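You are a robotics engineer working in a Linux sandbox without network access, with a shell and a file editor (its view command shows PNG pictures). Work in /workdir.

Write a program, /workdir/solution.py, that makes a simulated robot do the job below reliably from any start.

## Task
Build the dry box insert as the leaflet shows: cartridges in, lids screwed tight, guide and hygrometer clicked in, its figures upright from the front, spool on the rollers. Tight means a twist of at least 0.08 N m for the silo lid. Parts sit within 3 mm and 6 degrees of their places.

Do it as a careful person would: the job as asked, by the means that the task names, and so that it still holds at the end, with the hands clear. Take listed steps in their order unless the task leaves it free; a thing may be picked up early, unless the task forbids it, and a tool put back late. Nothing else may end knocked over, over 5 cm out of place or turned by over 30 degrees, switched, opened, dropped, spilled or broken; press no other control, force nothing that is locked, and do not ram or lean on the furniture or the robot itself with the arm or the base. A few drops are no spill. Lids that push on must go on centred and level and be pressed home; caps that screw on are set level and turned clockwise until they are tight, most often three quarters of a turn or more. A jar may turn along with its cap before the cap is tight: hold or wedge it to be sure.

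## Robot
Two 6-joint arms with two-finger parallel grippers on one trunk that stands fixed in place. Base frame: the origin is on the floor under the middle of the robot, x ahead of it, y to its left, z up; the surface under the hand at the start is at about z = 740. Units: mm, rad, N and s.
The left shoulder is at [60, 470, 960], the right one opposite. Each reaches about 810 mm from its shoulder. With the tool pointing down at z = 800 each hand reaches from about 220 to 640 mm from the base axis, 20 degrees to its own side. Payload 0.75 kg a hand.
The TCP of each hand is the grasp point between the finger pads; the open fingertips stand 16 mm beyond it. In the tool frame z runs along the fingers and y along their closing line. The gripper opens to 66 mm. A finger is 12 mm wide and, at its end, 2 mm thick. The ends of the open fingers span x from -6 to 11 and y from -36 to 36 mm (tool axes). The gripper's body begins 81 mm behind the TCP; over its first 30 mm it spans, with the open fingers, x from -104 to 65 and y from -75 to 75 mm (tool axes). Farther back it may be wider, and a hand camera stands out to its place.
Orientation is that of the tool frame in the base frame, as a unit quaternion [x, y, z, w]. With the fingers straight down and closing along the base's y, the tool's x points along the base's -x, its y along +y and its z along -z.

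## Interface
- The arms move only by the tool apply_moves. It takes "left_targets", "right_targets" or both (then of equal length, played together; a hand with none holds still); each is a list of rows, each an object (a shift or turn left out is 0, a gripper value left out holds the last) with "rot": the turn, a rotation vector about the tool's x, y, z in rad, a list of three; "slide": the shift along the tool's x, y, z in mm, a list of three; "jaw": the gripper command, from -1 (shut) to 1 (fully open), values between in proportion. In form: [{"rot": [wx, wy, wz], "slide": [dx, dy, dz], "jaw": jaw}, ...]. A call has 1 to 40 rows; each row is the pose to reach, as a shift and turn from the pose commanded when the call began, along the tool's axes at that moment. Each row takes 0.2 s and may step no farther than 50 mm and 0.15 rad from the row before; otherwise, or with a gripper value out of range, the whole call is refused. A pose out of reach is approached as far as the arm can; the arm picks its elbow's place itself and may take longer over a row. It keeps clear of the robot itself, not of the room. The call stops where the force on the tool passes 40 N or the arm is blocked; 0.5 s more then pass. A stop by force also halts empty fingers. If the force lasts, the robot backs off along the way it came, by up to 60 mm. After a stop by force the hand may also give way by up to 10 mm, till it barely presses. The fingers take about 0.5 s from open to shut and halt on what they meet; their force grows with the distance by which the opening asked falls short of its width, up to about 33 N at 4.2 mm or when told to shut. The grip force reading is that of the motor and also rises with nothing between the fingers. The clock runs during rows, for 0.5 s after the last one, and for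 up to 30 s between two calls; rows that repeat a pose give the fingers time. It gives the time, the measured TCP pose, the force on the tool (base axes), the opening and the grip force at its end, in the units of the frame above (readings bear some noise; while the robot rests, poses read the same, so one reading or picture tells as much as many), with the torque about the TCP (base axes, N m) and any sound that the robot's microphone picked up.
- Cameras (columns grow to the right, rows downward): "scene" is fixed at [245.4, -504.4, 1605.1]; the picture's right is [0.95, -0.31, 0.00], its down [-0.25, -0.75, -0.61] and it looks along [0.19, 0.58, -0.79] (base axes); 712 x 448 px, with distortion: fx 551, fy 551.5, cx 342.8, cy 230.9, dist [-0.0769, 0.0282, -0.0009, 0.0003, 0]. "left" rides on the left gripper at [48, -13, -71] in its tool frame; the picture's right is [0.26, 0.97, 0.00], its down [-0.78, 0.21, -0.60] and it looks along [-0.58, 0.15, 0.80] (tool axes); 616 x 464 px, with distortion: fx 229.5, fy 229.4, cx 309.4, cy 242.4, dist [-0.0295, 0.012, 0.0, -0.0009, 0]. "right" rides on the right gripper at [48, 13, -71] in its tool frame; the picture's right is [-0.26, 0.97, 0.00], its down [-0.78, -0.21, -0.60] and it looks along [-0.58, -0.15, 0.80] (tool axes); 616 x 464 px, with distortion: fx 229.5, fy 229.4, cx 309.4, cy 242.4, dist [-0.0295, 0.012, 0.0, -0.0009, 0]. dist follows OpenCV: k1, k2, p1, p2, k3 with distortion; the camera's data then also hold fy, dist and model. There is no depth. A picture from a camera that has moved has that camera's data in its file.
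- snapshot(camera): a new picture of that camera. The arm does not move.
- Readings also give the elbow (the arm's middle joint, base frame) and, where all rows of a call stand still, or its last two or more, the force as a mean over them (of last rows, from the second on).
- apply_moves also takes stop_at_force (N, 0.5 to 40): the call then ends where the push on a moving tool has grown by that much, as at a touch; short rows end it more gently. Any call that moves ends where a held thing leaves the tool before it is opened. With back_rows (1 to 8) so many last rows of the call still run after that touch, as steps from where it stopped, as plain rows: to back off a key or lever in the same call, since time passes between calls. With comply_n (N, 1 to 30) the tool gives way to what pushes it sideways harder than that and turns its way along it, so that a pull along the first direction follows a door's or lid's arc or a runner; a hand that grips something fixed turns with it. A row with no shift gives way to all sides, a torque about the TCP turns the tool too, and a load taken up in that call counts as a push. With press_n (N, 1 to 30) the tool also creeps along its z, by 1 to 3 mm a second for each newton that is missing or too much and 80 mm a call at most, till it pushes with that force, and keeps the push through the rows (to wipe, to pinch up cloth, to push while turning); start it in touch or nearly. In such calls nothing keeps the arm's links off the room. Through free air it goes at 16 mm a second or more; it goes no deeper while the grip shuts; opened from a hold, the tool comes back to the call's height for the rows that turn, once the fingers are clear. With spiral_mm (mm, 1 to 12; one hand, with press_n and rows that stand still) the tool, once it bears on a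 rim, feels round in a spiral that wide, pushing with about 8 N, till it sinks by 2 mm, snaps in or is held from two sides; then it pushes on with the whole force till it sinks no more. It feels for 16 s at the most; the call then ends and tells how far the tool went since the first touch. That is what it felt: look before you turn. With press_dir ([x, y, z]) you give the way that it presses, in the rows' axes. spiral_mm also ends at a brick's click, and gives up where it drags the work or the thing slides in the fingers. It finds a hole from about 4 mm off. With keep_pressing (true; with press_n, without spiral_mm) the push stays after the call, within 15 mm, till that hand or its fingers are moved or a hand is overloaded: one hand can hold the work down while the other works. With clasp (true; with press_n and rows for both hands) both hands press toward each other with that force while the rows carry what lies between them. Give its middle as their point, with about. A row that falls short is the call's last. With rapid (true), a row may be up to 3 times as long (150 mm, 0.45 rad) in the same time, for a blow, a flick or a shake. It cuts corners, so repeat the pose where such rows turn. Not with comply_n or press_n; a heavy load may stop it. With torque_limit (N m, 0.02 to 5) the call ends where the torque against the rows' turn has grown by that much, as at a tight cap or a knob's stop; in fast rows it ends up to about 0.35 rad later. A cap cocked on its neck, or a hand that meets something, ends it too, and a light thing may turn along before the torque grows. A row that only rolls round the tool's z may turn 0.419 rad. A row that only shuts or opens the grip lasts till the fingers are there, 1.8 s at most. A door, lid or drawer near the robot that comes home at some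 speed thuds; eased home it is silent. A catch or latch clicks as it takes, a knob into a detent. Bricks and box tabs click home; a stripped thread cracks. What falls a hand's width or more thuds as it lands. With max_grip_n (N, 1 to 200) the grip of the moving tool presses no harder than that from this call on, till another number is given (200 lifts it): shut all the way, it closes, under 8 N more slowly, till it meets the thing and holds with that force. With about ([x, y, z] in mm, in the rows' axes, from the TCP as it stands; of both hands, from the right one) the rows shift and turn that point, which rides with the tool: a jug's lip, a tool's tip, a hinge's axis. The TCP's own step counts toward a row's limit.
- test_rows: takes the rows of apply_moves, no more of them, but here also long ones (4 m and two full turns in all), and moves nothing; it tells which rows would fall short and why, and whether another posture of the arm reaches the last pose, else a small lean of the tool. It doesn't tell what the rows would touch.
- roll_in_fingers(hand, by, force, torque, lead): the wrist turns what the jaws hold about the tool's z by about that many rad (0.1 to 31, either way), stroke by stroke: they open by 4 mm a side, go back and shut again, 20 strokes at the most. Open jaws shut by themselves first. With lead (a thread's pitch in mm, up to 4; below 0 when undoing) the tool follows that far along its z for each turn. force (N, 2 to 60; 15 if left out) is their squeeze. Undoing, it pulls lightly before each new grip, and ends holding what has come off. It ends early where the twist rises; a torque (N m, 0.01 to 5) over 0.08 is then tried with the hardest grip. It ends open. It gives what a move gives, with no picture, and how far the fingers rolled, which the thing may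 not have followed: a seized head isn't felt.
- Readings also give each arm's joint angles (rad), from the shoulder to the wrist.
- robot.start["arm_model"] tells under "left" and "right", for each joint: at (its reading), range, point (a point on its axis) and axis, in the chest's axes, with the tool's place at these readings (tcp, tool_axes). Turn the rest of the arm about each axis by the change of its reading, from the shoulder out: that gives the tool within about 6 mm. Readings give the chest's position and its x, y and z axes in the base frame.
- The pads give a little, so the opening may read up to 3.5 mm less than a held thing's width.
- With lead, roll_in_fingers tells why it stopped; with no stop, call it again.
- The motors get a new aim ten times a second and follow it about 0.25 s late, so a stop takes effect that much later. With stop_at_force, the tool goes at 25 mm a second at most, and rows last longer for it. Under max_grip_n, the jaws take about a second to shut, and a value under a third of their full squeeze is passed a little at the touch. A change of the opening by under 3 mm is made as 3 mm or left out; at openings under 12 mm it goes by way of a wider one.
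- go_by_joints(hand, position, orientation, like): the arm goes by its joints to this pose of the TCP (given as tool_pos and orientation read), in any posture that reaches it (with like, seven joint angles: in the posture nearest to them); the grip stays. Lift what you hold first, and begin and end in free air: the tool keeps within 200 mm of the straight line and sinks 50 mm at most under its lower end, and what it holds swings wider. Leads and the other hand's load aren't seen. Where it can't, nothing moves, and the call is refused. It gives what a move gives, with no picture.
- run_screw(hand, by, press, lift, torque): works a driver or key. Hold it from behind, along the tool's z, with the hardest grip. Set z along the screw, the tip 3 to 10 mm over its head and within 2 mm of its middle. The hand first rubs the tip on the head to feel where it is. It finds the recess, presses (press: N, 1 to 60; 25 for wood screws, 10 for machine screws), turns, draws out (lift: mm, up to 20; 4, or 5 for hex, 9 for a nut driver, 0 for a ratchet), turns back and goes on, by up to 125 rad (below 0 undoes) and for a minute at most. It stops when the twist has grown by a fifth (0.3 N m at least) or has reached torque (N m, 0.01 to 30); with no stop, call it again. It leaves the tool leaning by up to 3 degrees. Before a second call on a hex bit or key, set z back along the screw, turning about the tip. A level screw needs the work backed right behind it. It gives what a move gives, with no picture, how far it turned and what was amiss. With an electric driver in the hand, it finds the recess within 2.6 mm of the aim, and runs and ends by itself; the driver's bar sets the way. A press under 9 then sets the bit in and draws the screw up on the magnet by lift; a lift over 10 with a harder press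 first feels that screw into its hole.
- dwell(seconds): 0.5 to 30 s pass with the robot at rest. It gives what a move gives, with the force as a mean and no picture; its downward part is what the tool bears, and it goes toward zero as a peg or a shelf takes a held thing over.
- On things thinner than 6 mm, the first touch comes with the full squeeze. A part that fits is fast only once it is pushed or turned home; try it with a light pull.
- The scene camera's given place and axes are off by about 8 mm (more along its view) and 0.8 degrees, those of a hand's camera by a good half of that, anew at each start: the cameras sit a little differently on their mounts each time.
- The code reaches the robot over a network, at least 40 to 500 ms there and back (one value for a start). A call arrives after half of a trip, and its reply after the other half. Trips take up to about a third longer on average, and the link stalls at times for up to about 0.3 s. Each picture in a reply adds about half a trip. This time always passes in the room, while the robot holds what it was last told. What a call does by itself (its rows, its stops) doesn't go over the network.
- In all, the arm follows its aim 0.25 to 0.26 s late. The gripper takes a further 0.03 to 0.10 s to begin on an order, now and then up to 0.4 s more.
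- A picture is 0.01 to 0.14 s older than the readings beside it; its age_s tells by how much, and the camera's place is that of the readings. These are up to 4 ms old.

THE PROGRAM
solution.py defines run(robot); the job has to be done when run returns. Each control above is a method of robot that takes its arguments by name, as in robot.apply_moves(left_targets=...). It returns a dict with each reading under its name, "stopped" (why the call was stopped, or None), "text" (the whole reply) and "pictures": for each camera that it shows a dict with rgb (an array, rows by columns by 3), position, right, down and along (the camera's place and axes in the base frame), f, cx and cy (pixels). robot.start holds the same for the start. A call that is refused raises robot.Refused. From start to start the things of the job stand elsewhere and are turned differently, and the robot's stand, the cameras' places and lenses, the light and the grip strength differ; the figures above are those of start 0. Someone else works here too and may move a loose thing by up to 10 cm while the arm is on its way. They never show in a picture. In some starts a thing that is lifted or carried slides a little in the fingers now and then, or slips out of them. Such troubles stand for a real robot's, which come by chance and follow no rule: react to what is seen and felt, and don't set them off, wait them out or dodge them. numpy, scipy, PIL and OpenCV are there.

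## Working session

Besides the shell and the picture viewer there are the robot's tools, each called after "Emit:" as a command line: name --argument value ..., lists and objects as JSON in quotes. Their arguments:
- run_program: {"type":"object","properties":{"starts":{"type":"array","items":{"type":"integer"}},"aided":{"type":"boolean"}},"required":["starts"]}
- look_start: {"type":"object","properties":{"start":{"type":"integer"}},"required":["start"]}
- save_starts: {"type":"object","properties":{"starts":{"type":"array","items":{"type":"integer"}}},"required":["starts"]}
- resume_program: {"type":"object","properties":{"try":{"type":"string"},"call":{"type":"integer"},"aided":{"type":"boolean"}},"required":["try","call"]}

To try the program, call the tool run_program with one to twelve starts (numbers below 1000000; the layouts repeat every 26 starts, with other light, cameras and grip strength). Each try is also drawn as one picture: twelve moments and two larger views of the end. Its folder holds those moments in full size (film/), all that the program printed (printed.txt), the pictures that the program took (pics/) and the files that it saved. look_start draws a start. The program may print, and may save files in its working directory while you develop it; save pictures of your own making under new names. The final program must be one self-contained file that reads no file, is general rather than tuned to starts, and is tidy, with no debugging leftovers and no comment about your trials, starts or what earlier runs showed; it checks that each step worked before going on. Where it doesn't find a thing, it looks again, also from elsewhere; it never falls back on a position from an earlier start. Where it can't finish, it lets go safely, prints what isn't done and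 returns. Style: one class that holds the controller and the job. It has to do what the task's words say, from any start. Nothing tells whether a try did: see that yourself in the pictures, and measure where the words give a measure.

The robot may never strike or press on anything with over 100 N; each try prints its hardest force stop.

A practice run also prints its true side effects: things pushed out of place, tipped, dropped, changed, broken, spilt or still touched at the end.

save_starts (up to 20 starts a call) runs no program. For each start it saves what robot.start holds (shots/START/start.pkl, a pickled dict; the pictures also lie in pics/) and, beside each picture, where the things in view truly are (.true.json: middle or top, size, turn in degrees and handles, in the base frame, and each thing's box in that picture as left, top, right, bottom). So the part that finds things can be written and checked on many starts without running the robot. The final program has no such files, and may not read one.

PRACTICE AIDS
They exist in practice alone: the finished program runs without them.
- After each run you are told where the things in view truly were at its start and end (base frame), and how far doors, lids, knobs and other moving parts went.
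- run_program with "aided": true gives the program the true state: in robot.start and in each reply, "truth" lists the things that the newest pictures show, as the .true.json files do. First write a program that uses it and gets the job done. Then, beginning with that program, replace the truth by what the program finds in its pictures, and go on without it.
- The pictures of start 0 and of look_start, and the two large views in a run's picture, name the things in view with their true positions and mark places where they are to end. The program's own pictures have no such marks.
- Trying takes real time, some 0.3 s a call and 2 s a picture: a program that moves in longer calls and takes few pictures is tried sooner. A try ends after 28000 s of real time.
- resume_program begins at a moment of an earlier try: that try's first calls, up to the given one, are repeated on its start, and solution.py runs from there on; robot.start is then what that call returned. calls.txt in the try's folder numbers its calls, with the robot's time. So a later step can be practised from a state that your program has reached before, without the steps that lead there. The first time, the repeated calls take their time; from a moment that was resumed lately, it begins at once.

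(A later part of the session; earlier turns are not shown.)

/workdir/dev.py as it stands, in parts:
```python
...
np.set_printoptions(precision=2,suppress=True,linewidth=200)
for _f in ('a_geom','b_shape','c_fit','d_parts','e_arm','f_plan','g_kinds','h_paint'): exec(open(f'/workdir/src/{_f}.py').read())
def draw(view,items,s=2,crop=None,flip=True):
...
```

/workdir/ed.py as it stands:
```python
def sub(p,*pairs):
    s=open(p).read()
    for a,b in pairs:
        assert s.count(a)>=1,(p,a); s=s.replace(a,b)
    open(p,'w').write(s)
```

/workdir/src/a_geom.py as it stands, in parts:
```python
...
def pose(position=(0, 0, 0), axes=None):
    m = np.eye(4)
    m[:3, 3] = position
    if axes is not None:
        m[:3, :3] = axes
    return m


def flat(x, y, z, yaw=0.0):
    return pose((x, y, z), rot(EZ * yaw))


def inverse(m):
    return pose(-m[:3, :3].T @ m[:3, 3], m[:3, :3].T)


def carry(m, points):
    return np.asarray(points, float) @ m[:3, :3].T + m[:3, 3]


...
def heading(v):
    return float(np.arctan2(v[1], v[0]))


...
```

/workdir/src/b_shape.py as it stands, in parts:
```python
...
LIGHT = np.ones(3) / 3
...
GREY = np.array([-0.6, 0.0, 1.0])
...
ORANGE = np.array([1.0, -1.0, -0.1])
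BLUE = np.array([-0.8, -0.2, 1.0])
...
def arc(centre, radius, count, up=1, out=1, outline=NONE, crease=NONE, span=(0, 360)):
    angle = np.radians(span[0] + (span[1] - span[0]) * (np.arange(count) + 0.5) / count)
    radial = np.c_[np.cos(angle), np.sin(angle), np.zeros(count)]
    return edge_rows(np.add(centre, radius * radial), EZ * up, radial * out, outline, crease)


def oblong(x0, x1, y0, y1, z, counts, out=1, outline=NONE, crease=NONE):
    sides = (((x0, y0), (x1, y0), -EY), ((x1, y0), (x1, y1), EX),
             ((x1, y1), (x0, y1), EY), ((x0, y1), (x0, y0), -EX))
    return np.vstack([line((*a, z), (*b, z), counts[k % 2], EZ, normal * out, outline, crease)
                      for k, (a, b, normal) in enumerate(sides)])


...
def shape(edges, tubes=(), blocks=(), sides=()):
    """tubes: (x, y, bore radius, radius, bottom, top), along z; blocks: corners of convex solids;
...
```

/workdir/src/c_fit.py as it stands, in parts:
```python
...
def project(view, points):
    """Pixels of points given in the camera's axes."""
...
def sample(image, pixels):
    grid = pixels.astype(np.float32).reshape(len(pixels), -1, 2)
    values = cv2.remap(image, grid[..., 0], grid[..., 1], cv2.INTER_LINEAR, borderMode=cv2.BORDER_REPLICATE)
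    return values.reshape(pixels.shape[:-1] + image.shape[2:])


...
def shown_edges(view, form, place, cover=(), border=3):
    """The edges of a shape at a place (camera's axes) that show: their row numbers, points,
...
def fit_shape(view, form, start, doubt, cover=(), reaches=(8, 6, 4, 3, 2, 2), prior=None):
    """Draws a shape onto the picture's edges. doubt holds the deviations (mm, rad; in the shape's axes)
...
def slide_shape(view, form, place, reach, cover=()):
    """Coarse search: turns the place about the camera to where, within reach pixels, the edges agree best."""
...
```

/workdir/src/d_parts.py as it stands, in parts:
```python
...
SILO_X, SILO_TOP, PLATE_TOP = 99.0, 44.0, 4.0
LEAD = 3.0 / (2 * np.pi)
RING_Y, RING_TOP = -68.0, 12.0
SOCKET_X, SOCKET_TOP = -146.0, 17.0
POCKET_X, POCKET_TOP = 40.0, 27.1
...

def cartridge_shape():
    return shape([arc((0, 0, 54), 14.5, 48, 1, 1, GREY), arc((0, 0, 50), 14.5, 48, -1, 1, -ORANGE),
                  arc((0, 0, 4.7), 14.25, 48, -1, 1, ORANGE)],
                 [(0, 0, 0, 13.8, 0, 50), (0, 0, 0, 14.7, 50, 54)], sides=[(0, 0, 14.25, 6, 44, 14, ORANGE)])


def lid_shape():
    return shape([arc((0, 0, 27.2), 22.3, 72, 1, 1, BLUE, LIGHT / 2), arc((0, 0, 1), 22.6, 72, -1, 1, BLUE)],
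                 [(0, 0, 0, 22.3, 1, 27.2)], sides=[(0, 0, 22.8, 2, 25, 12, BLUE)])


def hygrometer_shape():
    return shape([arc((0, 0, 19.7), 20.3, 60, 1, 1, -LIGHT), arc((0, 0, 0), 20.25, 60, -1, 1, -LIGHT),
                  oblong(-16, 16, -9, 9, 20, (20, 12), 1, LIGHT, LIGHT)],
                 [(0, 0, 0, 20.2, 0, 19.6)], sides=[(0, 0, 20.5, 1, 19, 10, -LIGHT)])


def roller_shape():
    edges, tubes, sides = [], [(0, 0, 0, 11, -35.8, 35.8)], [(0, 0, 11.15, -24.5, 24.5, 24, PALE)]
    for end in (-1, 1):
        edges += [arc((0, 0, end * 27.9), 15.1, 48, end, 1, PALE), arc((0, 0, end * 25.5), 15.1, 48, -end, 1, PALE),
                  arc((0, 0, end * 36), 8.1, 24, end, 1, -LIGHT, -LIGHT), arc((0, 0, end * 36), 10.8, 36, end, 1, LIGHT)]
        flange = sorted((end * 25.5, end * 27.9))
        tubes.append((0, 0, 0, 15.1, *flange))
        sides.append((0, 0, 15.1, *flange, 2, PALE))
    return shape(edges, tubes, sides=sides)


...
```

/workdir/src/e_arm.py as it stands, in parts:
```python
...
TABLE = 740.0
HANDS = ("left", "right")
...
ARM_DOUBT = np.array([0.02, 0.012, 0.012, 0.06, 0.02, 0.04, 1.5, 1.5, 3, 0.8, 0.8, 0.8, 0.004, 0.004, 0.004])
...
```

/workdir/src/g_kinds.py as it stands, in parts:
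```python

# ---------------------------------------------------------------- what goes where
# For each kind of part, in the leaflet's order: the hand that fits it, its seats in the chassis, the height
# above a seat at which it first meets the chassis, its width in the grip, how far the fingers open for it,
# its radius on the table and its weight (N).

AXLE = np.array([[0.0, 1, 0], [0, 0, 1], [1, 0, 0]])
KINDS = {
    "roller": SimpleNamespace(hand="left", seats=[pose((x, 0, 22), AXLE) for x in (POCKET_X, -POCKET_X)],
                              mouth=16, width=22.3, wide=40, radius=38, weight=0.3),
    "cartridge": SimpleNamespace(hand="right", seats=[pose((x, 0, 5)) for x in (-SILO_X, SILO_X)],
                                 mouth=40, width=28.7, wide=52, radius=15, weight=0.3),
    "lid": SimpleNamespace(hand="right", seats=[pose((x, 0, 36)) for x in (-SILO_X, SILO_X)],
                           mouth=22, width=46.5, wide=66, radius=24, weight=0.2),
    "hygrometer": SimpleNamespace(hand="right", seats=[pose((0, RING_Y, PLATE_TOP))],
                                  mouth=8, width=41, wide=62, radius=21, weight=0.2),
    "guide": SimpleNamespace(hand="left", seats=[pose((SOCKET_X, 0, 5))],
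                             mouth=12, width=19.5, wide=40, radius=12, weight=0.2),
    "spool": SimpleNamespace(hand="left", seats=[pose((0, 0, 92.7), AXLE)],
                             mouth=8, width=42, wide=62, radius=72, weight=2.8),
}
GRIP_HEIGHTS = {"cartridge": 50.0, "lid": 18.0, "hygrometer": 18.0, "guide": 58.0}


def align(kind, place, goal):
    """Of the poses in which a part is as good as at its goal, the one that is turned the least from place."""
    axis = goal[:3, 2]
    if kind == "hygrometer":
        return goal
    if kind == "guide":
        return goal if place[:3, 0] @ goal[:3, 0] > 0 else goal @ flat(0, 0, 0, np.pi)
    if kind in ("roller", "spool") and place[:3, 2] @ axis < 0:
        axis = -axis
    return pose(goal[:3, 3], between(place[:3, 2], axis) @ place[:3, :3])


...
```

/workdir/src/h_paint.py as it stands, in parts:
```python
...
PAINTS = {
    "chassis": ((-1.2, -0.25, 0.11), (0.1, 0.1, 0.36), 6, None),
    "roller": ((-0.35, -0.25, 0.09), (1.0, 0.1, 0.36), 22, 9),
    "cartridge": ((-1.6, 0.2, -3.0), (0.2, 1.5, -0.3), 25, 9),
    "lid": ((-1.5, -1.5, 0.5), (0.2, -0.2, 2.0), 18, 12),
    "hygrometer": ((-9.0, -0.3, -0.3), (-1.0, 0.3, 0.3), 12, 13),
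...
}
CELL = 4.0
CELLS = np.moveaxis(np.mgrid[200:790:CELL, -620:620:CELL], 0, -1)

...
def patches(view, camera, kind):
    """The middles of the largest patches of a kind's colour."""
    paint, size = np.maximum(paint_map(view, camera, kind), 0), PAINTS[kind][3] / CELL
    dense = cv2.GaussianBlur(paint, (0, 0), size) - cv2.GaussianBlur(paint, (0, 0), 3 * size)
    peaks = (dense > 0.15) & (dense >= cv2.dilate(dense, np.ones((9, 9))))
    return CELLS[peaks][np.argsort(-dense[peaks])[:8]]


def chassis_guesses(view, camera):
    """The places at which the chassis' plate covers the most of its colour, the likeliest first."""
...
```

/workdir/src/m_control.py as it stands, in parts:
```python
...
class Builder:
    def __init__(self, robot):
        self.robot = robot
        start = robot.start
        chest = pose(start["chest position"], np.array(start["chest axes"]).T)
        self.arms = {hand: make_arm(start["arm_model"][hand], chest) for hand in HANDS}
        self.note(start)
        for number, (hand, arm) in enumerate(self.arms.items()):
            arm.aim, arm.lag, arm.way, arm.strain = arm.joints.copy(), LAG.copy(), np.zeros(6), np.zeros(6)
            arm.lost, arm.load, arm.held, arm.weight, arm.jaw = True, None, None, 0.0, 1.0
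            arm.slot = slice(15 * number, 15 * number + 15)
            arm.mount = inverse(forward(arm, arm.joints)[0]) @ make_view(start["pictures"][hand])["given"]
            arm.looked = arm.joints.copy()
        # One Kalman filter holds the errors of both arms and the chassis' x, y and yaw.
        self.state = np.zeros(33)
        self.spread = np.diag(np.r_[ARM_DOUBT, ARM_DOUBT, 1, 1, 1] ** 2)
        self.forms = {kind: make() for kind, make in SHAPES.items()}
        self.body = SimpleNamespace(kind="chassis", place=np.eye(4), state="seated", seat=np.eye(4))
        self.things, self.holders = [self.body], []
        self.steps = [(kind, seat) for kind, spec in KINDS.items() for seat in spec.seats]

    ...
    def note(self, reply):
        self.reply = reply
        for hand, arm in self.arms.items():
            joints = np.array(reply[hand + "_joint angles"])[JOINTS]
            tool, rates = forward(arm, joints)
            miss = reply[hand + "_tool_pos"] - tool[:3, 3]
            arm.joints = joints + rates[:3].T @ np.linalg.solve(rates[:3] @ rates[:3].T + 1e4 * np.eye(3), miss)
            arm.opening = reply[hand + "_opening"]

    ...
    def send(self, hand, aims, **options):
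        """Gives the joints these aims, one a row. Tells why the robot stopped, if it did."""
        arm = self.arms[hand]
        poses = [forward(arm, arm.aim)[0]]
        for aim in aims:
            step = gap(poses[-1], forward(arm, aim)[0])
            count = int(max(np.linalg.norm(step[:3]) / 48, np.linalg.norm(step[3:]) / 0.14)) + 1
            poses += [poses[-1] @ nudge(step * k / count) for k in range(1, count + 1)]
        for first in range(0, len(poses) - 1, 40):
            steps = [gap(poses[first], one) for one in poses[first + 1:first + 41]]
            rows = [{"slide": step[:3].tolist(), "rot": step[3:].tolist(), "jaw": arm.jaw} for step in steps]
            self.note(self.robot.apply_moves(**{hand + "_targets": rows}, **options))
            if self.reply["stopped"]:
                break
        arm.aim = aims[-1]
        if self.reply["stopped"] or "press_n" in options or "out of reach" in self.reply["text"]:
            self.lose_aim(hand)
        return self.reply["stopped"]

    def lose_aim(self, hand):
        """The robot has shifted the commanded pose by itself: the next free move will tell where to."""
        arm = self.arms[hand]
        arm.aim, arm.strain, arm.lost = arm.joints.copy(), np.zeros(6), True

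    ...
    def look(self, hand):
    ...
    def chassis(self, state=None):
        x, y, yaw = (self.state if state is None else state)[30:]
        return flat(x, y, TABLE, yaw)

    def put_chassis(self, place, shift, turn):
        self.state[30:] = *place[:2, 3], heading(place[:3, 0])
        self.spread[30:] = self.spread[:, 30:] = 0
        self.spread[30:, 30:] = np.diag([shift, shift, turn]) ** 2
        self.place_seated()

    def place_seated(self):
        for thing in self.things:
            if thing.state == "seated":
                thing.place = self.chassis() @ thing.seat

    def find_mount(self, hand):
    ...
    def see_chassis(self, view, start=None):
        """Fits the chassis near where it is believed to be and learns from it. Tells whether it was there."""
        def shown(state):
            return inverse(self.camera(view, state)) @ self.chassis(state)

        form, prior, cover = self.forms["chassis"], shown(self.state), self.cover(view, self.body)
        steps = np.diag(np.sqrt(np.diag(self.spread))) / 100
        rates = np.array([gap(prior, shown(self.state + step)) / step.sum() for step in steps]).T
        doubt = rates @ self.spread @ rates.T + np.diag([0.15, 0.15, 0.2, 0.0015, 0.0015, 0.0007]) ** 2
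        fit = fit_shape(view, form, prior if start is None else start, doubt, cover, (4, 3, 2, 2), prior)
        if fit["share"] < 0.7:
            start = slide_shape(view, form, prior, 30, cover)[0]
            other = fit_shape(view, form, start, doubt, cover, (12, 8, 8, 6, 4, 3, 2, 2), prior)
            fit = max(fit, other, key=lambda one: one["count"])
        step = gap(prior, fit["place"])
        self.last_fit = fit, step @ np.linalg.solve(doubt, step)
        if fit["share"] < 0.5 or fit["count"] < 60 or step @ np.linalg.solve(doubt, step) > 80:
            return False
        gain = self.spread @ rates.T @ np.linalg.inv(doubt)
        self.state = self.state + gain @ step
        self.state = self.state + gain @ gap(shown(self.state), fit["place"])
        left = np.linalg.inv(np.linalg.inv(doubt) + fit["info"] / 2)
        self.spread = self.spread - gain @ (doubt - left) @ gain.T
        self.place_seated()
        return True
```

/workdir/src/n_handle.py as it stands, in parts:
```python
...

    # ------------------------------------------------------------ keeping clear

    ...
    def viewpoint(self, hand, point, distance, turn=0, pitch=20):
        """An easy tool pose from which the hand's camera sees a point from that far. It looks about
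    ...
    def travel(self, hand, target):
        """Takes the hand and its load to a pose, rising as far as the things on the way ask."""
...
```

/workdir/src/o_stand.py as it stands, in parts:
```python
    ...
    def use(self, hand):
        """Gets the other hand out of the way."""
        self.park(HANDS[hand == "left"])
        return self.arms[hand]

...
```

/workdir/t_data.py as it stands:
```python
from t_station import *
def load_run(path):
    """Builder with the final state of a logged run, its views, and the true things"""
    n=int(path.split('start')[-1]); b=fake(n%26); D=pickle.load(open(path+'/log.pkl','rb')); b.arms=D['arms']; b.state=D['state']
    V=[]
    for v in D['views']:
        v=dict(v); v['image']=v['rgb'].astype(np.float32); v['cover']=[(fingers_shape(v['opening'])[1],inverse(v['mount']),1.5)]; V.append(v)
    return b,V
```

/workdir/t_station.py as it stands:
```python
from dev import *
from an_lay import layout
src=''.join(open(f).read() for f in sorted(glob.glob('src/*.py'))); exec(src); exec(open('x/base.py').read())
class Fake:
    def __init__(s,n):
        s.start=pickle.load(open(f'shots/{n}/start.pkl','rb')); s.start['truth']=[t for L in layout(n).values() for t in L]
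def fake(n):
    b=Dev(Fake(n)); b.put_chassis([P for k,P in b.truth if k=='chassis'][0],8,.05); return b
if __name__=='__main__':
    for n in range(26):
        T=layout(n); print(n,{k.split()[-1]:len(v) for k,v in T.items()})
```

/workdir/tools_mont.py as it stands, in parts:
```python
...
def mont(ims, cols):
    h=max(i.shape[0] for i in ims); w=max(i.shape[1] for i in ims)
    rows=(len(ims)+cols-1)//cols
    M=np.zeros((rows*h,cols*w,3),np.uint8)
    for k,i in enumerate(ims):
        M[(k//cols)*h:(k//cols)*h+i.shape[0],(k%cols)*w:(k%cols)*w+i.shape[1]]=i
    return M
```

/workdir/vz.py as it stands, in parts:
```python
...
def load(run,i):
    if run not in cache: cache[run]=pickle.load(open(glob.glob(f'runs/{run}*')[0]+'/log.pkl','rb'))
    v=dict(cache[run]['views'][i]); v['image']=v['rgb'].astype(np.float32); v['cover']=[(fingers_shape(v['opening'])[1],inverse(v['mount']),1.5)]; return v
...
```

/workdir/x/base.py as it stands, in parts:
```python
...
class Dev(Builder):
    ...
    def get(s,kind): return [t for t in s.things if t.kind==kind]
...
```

```bash
cd /workdir && cp -r src src_ctx3 && python3 - <<'E'
from ed import sub
import re
s=open('src/d_parts.py').read()
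i=s.index('def cartridge_shape'); j=s.index('def roller_shape')
s=s[:i]+'''def cartridge_shape():
    return shape([arc((0, 0, 54), 14.8, 48, 1, 1, GREY), arc((0, 0, 50), 14.6, 48, -1, 1, -ORANGE),
                  arc((0, 0, 4.5), 14.3, 48, -1, 1, ORANGE)],
                 [(0, 0, 0, 13.8, 0, 50), (0, 0, 0, 14.7, 50, 54)], sides=[(0, 0, 14.55, 6, 44, 14, ORANGE)])


def lid_shape():
    return shape([arc((0, 0, 27.2), 22.55, 72, 1, 1, BLUE, LIGHT / 2), arc((0, 0, 1), 22.8, 72, -1, 1, BLUE)],
                 [(0, 0, 0, 22.4, 1, 27.2)], sides=[(0, 0, 23.1, 2, 25, 12, BLUE)])


def hygrometer_shape():
    return shape([arc((0, 0, 19.6), 19.5, 60, 1, 1, -LIGHT), arc((0, 0, 0.7), 20.1, 60, -1, 1, -LIGHT),
                  oblong(-15.1, 15.1, -9.15, 9.15, DISPLAY, (20, 12), 1, LIGHT, LIGHT)],
                 [(0, 0, 0, 19.8, 0, 19)], sides=[(0, 0, 20.15, 1, 19, 10, -LIGHT)])


'''+s[j:]
s=s.replace('RING_Y, RING_TOP = -68.0, 12.0','RING_Y, RING_TOP, DISPLAY = -68.0, 12.0, 20.0')
open('src/d_parts.py','w').write(s)

s=open('src/g_kinds.py').read()
j=s.index('GRIP_HEIGHTS =')
s='''

# ---------------------------------------------------------------- what goes where
# For each kind of part, in the leaflet's order: the hand that fits it, its seats in the chassis, the height
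# above a seat at which it first meets the chassis, its width in the grip, how far the fingers open for it,
# its radius on the table, its weight (N), how it stands on the table, how many turns of it are worth
# trying in a picture, and by how much its height and its tilt may differ from that.

AXLE = np.array([[0.0, 1, 0], [0, 0, 1], [1, 0, 0]])
KINDS = {
    "roller": SimpleNamespace(hand="left", seats=[pose((x, 0, 22), AXLE) for x in (POCKET_X, -POCKET_X)],
                              mouth=16, width=22.3, wide=40, radius=38, weight=0.3,
                              stance=pose((0, 0, 19), AXLE), turns=12, play=(2.0, 0.05)),
    "cartridge": SimpleNamespace(hand="right", seats=[pose((x, 0, 5)) for x in (-SILO_X, SILO_X)],
                                 mouth=40, width=28.7, wide=52, radius=15, weight=0.3,
                                 stance=pose(), turns=1, play=(1.5, 0.006)),
    "lid": SimpleNamespace(hand="right", seats=[pose((x, 0, 36)) for x in (-SILO_X, SILO_X)],
                           mouth=22, width=46.5, wide=66, radius=24, weight=0.2,
                           stance=pose(), turns=1, play=(1.5, 0.006)),
    "hygrometer": SimpleNamespace(hand="right", seats=[pose((0, RING_Y, 5))],
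                                  mouth=8, width=40, wide=62, radius=21, weight=0.2,
                                  stance=pose(), turns=6, play=(1.5, 0.006)),
    "guide": SimpleNamespace(hand="left", seats=[pose((SOCKET_X, 0, 5))],
                             mouth=12, width=19.5, wide=40, radius=12, weight=0.2,
                             stance=pose((0, 0, 4)), turns=9, play=(1.5, 0.01)),
    "spool": SimpleNamespace(hand="left", seats=[pose((0, 0, 92), AXLE)],
                             mouth=8, width=42, wide=62, radius=72, weight=2.8,
                             stance=pose((0, 0, 75), AXLE), turns=12, play=(2.0, 0.01)),
}
'''+s[j:]
s=s.replace('''def align(kind''','''def standing(kind, place):
    """The pose of a part that stands on the table as it should, with the x, y and yaw of this place."""
    stance = KINDS[kind].stance
    yaw = heading(place[:3, 2]) - np.pi / 2 if kind in ("roller", "spool") else heading(place[:3, 0])
    return flat(*place[:2, 3], TABLE, yaw) @ stance


def doubt_at(place, shift, height, tilt, turn):
    """The covariance of a step of a part, in its own axes, from deviations in the base's axes."""
    axes = np.kron(np.eye(2), place[:3, :3])
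    return axes.T @ np.diag([shift, shift, height, tilt, tilt, turn]) ** 2 @ axes


def align(kind''')
open('src/g_kinds.py','w').write(s)

open('src/h_paint.py','a').write('''

def figures_up(view, place):
    """The hygrometer's place, turned so that the large figures of its display lie toward its y."""
    band = np.array([(x, y, DISPLAY) for x in (-11, -9.5, -8, -6.5, 6.5, 8, 9.5, 11) for y in (3, 4, 5, 6)])
    upper, lower = (sample(view["image"], project(view, carry(place, band * (1, side, 1)))).mean() for side in (1, -1))
    return place if upper < lower else place @ flat(0, 0, 0, np.pi)
''')

# see / see_load move next to the chassis fit
s=open('src/n_handle.py').read()
k=s.index('    # ------------------------------------------------------------ keeping clear')
open('src/n_handle.py','w').write('\n'+s[k:])
sub('src/m_control.py',("        self.last_fit = fit, step @ np.linalg.solve(doubt, step)\n",""),
("        self.reply = reply\n","        self.reply = reply\n        self.snapped = self.snapped or \"snap\" in (reply.get(\"heard\") or \"\")\n"),
("        self.robot = robot\n","        self.robot, self.snapped = robot, False\n"),
('''            self.lose_aim(hand)
        return self.reply["stopped"]
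''','''            self.lose_aim(hand)
        if arm.load and arm.jaw == -1 and arm.opening < KINDS[arm.load.kind].width - 8:
            raise RuntimeError(f"the {arm.load.kind} has slipped out of the fingers")
        return self.reply["stopped"]
'''),
('''        for thing in self.things:
            if thing.state == "seated":
                thing.place = self.chassis() @ thing.seat
''','''        for thing in self.having("seated"):
            thing.place = self.chassis() @ thing.seat

    def having(self, state, kind=None):
        return [one for one in self.things if one.state == state and kind in (None, one.kind)]

    def forget(self, thing):
        self.things = [one for one in self.things if one is not thing]
'''))
E
cat > src/n_find.py <<'E'

    def see(self, view, thing, shift=6.0, turn=0.1, play=None):
        """Fits a thing near where it is believed to be. Tells whether it was there."""
        camera, form = self.camera(view), self.forms[thing.kind]
        prior, cover = inverse(camera) @ thing.place, self.cover(view, thing)
        doubt = doubt_at(thing.place, shift, *(play or KINDS[thing.kind].play), turn)
        fit = fit_shape(view, form, prior, doubt, cover, (5, 4, 3, 2, 2))
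        if fit["share"] < 0.8:
            start = slide_shape(view, form, prior, int(np.clip(3 * shift * view["f"] / prior[2, 3], 6, 40)), cover)[0]
            fit = max(fit, fit_shape(view, form, start, doubt, cover, (8, 6, 4, 3, 2, 2), prior),
                      key=lambda one: one["count"])
        if fit["share"] < 0.5 or fit["count"] < 18:
            return False
        thing.place = camera @ (figures_up(view, fit["place"]) if thing.kind == "hygrometer" else fit["place"])
        return True

    def see_load(self, view):
        """Fits the held thing in its own hand's picture. Tells whether it was there."""
        arm = self.arms[view["hand"]]
        prior = inverse(arm.mount) @ arm.held
        axes = np.kron(np.eye(2), arm.held[:3, :3])
        doubt = axes.T @ np.diag([2, 0.4, 2, 0.01, 0.04, 0.02]) ** 2 @ axes
        form = self.forms[arm.load.kind]
        fit = max((fit_shape(view, form, prior, doubt * scale, (), reaches)
                   for scale, reaches in ((1, (5, 4, 3, 2, 2)), (6, (20, 16, 12, 8, 6, 4, 3, 2, 2)))),
                  key=lambda one: one["count"])
        if fit["share"] < 0.5 or fit["count"] < 25:
            return False
        arm.held = arm.mount @ fit["place"]
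        return True

    # ------------------------------------------------------------ finding

    def find_chassis(self, view):
        """Fits the chassis wherever it shows in a picture. Tells whether it does."""
        if self.see_chassis(view):
            return True
        back, fits = inverse(self.camera(view)), []
        for guess in chassis_guesses(view, self.camera(view)):
            cover = [(self.forms[one.kind], back @ guess @ one.seat, 1.0) for one in self.having("seated")[1:]]
            start = slide_shape(view, self.forms["chassis"], back @ guess, 12, cover)[0]
            fits.append(fit_shape(view, self.forms["chassis"], start, [30, 30, 20, 0.07, 0.07, 0.1], cover,
                                  (12, 10, 8, 8, 6, 6, 4, 3, 2, 2)))
        fit = max(fits, key=lambda one: one["count"], default={"share": 0})
        if fit["share"] < 0.5 or fit["count"] < 150:
            return False
        if self.see_chassis(view, fit["place"]):
            return True
        self.put_chassis(self.camera(view) @ fit["place"], 30, 0.2)
        return self.see_chassis(view, fit["place"])

    def look_at(self, hand, point, distance, turn=0, pitch=20):
        """A picture of a point on the table, or from where the hand is if it can't get to see that point."""
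        self.use(hand)
        tool = self.viewpoint(hand, np.array([*point[:2], TABLE + 20]), distance, turn, pitch)
        if tool is not None:
            self.travel(hand, tool)
        return self.look(hand)

    def seek_chassis(self, hand):
        side = 1 if hand == "left" else -1
        for point in (self.state[30:32], (470, 0), (400, 150), (400, -150), (580, 0)):
            for turn in (20, -20):
                if self.find_chassis(self.look_at(hand, point, 390, side * turn)):
                    return
        raise RuntimeError("the chassis is not to be seen")

    def spot(self, view, kind):
        """The places of all the things of a kind that stand free in a picture."""
        camera, form, spec, places = self.camera(view), self.forms[kind], KINDS[kind], []
        back = inverse(camera)
        cover = [(self.forms[one.kind], back @ one.place, 1.0) for one in self.things
                 if one.state == "seated" or one.state == "loose" and one.kind != kind]
        for x, y in patches(view, camera, kind):
            reach = int(np.clip(1.3 * PAINTS[kind][3] * view["f"] / np.linalg.norm(camera[:3, 3] - (x, y, TABLE)), 6, 40))
            starts = [slide_shape(view, form, back @ flat(x, y, TABLE, yaw) @ spec.stance, reach, cover)
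                      for yaw in np.arange(spec.turns) * np.pi / spec.turns]
            fits = []
            for start, _ in sorted(starts, key=lambda one: -one[1])[:3]:
                prior = standing(kind, camera @ start)
                doubt = doubt_at(prior, 15, spec.play[0] + 1, max(spec.play[1], 0.02), 0.3)
                fits.append(fit_shape(view, form, start, doubt, cover, (5, 4, 3, 3, 2, 2), back @ prior))
            fit = max(fits, key=lambda one: one["count"])
            if fit["share"] > 0.62 and fit["count"] > 35 and share_shown(view, form, fit["place"], cover) > 0.6:
                place = camera @ (figures_up(view, fit["place"]) if kind == "hygrometer" else fit["place"])
                places.append(place if kind == "roller" else standing(kind, place))
        return places

    def survey(self, view):
        """Brings the list of loose things up to date with a picture."""
        back = inverse(self.camera(view))
        for kind in reversed(KINDS):
            if not self.wanted(kind):
                continue
            form, seen = self.forms[kind], []
            for place in self.spot(view, kind):
                same = [one for one in self.things if one.kind == kind and np.linalg.norm((one.place - place)[:2, 3]) < 25]
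                if not same:
                    same = [SimpleNamespace(kind=kind, state="loose")]
                    self.things += same
                if same[0].state == "loose":
                    same[0].place = place
                    seen.append(same[0])
            for one in self.having("loose", kind):
                if (all(one is not other for other in seen) and np.linalg.norm((back @ one.place)[:3, 3]) < 400
                        and share_shown(view, form, back @ one.place, self.cover(view, one)) > 0.9
                        and not self.see(view, one, 10)):
                    self.forget(one)

    def wanted(self, kind):
        return sum(step[0] == kind for step in self.steps)

    def search(self, hand, counts, first=()):
        """Looks round, first at the points given, until so many loose things of each kind are known."""
        lookouts = [(hand, point, 0) for point in first]
        for one in (hand, HANDS[hand == "left"]):
            side = 1 if one == "left" else -1
            lookouts += [(one, (x, y * side), turn) for turn in (0, -40 * side) for x, y in LOOKOUTS]
        for number, (one, point, turn) in enumerate(lookouts):
            if number >= len(first) and all(len(self.having("loose", kind)) >= count for kind, count in counts.items()):
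                return
            self.survey(self.look_at(one, point, 330, turn))
E
cat >> src/c_fit.py <<'E'


def share_shown(view, form, place, cover=()):
    """How much of a shape's edges is neither covered nor beyond the picture's border."""
    whole = len(shown_edges(dict(view, cover=[]), form, place, border=-1e6)[0])
    return len(shown_edges(view, form, place, cover)[0]) / max(whole, 1)
E
python3 - <<'E'
import sys; sys.path.insert(0,'/workdir')
from ed import sub
sub('/workdir/src/h_paint.py',("CELL = 4.0\n","LOOKOUTS = ((400, 250), (570, 250), (480, 70), (480, 430), (300, 100), (660, 80))\nCELL = 4.0\n"))
E
cat > t_find.py <<'E'
from t_data import *
for path in sorted(glob.glob(sys.argv[1])):
    b,V=load_run(path); t0=time.time(); b.things=b.things[:1]; b.place_seated()
    if path.endswith('36'): b.spread=np.diag(np.r_[ARM_DOUBT,ARM_DOUBT,5,5,.03]**2); [b.find_chassis(V[i]) for i in (1,2,3,4,5,9,10,11,12,13)]
    for i in (6,7,14,15): b.survey(V[i])
    out=''
    for k in KINDS:
        T=[P for kk,P in b.truth if kk==k]; out+=' | '+k[:3]+(' MISS' if len(b.having('loose',k))<len(T) else '')
        for t in b.having('loose',k):
            Q=min(T,key=lambda Q:np.linalg.norm((Q-t.place)[:3,3])); ax=2 if k in('roller','spool') else 0; c=t.place[:3,ax]@Q[:3,ax]
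            out+=' %.0f'%np.linalg.norm((Q-t.place)[:3,3])+('' if k in('lid','cartridge') else '/%.0f'%np.degrees(np.arccos(min(1,c if k=='hygrometer' else abs(c)))))
    print(path[-2:],out,'%.1fs'%(time.time()-t0))
E
sed -i 's/,play=(1.5,.05) if k==.roller. else (.7,.005))/)/' x/base.py; python3 t_find.py 'runs/017_*'
```

```text
26  | rol MISS 9/3 | car 9 11 | lid 10 11 | hyg 11/1 | gui 7/0 15/4 | spo 9/0 7.9s
27  | rol 3/2 2/2 | car 4 3 | lid 2 4 | hyg 3/2 | gui 3/2 | spo 4/1 7.8s
29  | rol 6/1 6/0 | car 5 5 | lid 6 6 | hyg 6/2 | gui 7/1 | spo 7/0 7.4s
30  | rol 5/1 4/0 | car 5 4 | lid 4 5 | hyg 5/0 316/123 | gui 10/1 | spo MISS 6.7s
31  | rol MISS 5/2 | car 2 2 | lid 3 3 | hyg 398/100 3/1 | gui 6/1 | spo 2/1 7.1s
32  | rol 4/1 4/1 | car 4 3 | lid 4 3 | hyg 4/1 | gui 1/1 | spo 5/0 7.6s
33  | rol MISS 2/1 | car 2 2 | lid 1 1 | hyg 0/0 | gui 2/1 | spo 1/0 5.7s
34  | rol 5/0 563/56 | car 4 5 | lid 5 5 | hyg 5/0 | gui 4/0 | spo 6/1 7.1s
35  | rol 3/1 2/1 | car 5 4 | lid 6 4 | hyg 5/34 | gui 3/1 | spo 3/0 6.3s
36  | rol MISS 2/2 | car 2 2 | lid 1 1 | hyg 2/0 | gui 4/0 | spo 1/1 7.0s
37  | rol 3/1 3/1 | car 5 4 | lid 5 6 | hyg 5/2 | gui 4/1 | spo 2/0 7.4s
38  | rol MISS | car 15 14 | lid 14 15 | hyg 15/1 | gui 9/10 | spo 11/0 6.7s
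```

```bash
cd /workdir && cat > t_f3.py <<'E'
from t_data import *
import t_station
rec=[]; orig=t_station.fit_shape
def traced(view,form,*a,**k):
    f=orig(view,form,*a,**k); rec.append((form,f)); return f
t_station.fit_shape=traced
R_={}; ims=[]
for path in sorted(glob.glob(sys.argv[1])):
    b,V=load_run(path); b.things=b.things[:1]; b.place_seated()
    if path.endswith('36'): b.spread=np.diag(np.r_[ARM_DOUBT,ARM_DOUBT,5,5,.03]**2); [b.find_chassis(V[i]) for i in (1,2,3,4,5,9,10,11,12,13)]
    for i in (6,7,14,15):
        rec.clear(); v=V[i]; b.survey(v); cam=b.camera(v)
        for k in KINDS:
            T=[P for kk,P in b.truth if kk==k]; F=[f for form,f in rec if form is b.forms[k]]; ax=2 if k in('roller','spool') else 0
            good=lambda f,Q:np.linalg.norm((cam@f['place']-Q)[:3,3])<22 and (k in('lid','cartridge') or abs((cam@f['place'])[:3,ax]@Q[:3,ax])>.97)
            for Q in T:
                sh=share_shown(v,b.forms[k],inverse(cam)@Q); d=np.linalg.norm((cam-Q)[:3,3]); G=[f for f in F if good(f,Q)]
                if sh>.8 and d<480:
                    f=max(G,key=lambda f:f['count'],default=dict(share=0,count=0)); R_.setdefault(k,[]).append((f['share'],f['count'],d,int(path[-2:]),i))
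                    if f['share']<.62 and len(ims)<12:
                        im=draw(v,[(b.forms[k],f['place'])] if G else [],3,(*project(v,carry(inverse(cam),Q[:3,3])),40)); cv2.putText(im,'%s %s %.2f'%(path[-2:],k,f['share']),(3,14),0,.5,(0,255,255)); ims.append(im)
            for f in F:
                if f['share']>.55 and f['count']>35 and min(np.linalg.norm((cam@f['place']-Q)[:3,3]) for Q in T)>22:
                    R_.setdefault(k+' false',[]).append((-f['share'],f['count'],np.linalg.norm(f['place'][:3,3]),int(path[-2:]),i,*(cam@f['place'])[:2,3]))
for k,L in R_.items(): print(k,len(L),' '.join('(%.2f/%d d%d %d:%d%s)'%(*r[:5],np.round(r[5:]) if len(r)>5 else '') for r in sorted(L)[:7]))
cv2.imwrite('v/a.png',mont(ims,6))
E
python3 t_f3.py 'runs/017_*'
```

```text
roller 31 (0.31/57 d301 26:7) (0.39/70 d331 33:6) (0.44/69 d347 36:7) (0.46/82 d365 26:6) (0.47/83 d353 31:6) (0.48/88 d324 34:6) (0.52/76 d400 27:6)
roller false 21 (-0.74/56 d618 35:6[738.  78.]) (-0.65/54 d661 31:6[724. -26.]) (-0.64/56 d646 31:6[706. -22.]) (-0.64/39 d499 35:7[743.  73.]) (-0.64/53 d660 31:6[723. -26.]) (-0.63/106 d799 34:6[ 774. -193.]) (-0.63/52 d652 31:6[718. -21.])
hygrometer false 9 (-0.86/36 d657 31:6[803. 140.]) (-0.71/101 d734 30:14[771.  83.]) (-0.68/66 d527 31:7[796. 119.]) (-0.66/95 d733 30:14[770.  83.]) (-0.61/87 d682 27:6[809.  85.]) (-0.60/86 d674 26:6[811. 106.]) (-0.59/53 d525 31:7[793. 121.])
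guide 16 (0.59/57 d370 31:6) (0.65/64 d316 30:6) (0.72/63 d337 37:6) (0.72/63 d357 35:6) (0.72/43 d344 33:6) (0.72/70 d303 31:7) (0.75/72 d379 26:6)
spool 15 (0.78/251 d465 31:6) (0.82/304 d435 38:6) (0.84/315 d313 38:7) (0.85/279 d447 36:6) (0.86/262 d419 34:6) (0.87/283 d311 26:7) (0.87/290 d443 35:6)
cartridge 35 (0.79/71 d311 31:15) (0.80/73 d312 35:15) (0.81/69 d311 34:15) (0.81/74 d313 36:15) (0.87/80 d316 32:15) (0.89/84 d320 27:15) (0.90/85 d321 31:15)
lid 40 (0.71/91 d454 27:14) (0.78/100 d478 35:14) (0.79/101 d419 35:15) (0.79/102 d447 32:14) (0.82/106 d460 33:14) (0.84/100 d417 36:15) (0.85/106 d322 37:15)
hygrometer 12 (0.99/141 d402 31:15) (0.99/142 d427 37:15) (0.99/143 d470 36:14) (1.00/142 d364 36:15) (1.00/142 d394 30:15) (1.00/142 d429 29:15) (1.00/143 d395 38:15)
```

View /workdir/v/a.png

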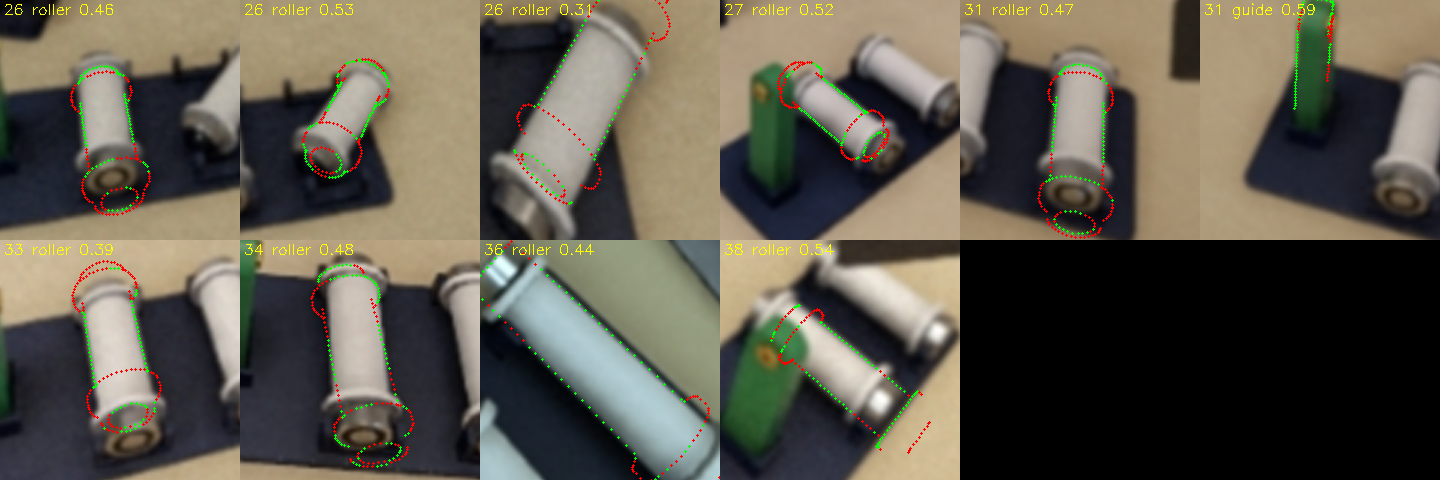

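```bash
cd /workdir && python3 - <<'E'
from ed import sub
sub('src/h_paint.py',('''    return CELLS[peaks][np.argsort(-dense[peaks])[:8]]
''','''    labels, middles = cv2.connectedComponents((dense > 0.1).astype(np.uint8))[1], []
    for peak in np.argwhere(peaks)[np.argsort(-dense[peaks])[:10]]:
        cells, middle = CELLS[labels == labels[tuple(peak)]], CELLS[tuple(peak)]
        for _ in range(3):
            middle = cells[np.linalg.norm(cells - middle, axis=1) < 1.3 * max(KINDS[kind].radius, 20)].mean(0)
        if np.linalg.norm(camera[:3, 3] - (*middle, TABLE)) < 490 and all(np.hypot(*(middle - one)) > 8 for one in middles):
            middles.append(middle)
    return middles
'''))
E
python3 t_f3.py 'runs/017_*' && python3 t_find.py 'runs/017_*'
```

```text
roller 31 (0.52/90 d378 26:6) (0.55/101 d416 29:6) (0.56/99 d432 27:6) (0.60/102 d411 32:6) (0.70/123 d365 26:6) (0.74/135 d301 26:7) (0.74/136 d335 27:7)
guide 16 (0.63/60 d370 31:6) (0.65/64 d316 30:6) (0.71/69 d303 31:7) (0.72/63 d357 35:6) (0.73/64 d337 37:6) (0.76/73 d379 26:6) (0.81/78 d334 34:6)
spool 15 (0.77/250 d465 31:6) (0.82/304 d435 38:6) (0.84/315 d313 38:7) (0.85/279 d447 36:6) (0.86/261 d419 34:6) (0.87/285 d311 26:7) (0.87/290 d443 35:6)
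cartridge 35 (0.80/73 d312 35:15) (0.81/69 d311 34:15) (0.81/74 d313 36:15) (0.82/73 d311 31:15) (0.87/80 d316 32:15) (0.89/83 d320 27:15) (0.90/85 d321 31:15)
lid 40 (0.72/92 d454 27:14) (0.75/97 d419 35:15) (0.78/100 d478 35:14) (0.78/101 d447 32:14) (0.81/105 d460 33:14) (0.84/100 d417 36:15) (0.86/110 d396 31:15)
hygrometer 12 (0.99/141 d402 31:15) (0.99/143 d427 37:15) (0.99/143 d470 36:14) (1.00/142 d364 36:15) (1.00/142 d394 30:15) (1.00/142 d429 29:15) (1.00/143 d395 38:15)
26  | rol 8/1 8/1 | car MISS 9 | lid 10 11 | hyg 11/1 | gui 7/1 | spo 9/0 6.1s
27  | rol 2/1 3/2 | car 4 3 | lid 2 4 | hyg 3/2 | gui 3/2 | spo 4/1 4.7s
29  | rol 6/0 6/0 | car 5 5 | lid 6 6 | hyg 6/1 | gui 7/1 | spo 7/0 4.5s
30  | rol 5/1 4/0 | car 5 4 | lid 4 5 | hyg 5/0 | gui 10/1 | spo MISS 4.8s
31  | rol 6/2 5/1 | car 2 2 | lid 3 3 | hyg 3/1 | gui 6/1 | spo 2/1 4.9s
32  | rol 4/1 4/1 | car 4 3 | lid 4 3 | hyg 4/0 | gui 1/0 | spo 5/0 4.5s
33  | rol 2/1 2/1 | car 2 2 | lid 1 1 | hyg 0/0 | gui 3/4 | spo 1/0 4.1s
34  | rol 5/0 5/1 | car 4 5 | lid 5 5 | hyg 5/0 | gui 4/0 | spo 6/1 4.8s
35  | rol 3/1 2/1 | car 5 4 | lid 4 6 | hyg MISS | gui 3/1 | spo 3/0 4.4s
36  | rol 2/2 4/2 | car 2 2 | lid 1 1 | hyg 2/0 | gui 4/0 | spo 1/1 5.4s
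37  | rol 3/2 3/1 | car 5 4 | lid 5 6 | hyg 5/2 | gui 4/1 | spo 2/0 4.0s
38  | rol MISS 8/1 | car 15 14 | lid 14 15 | hyg 15/1 | gui 9/7 | spo 11/0 4.3s
```

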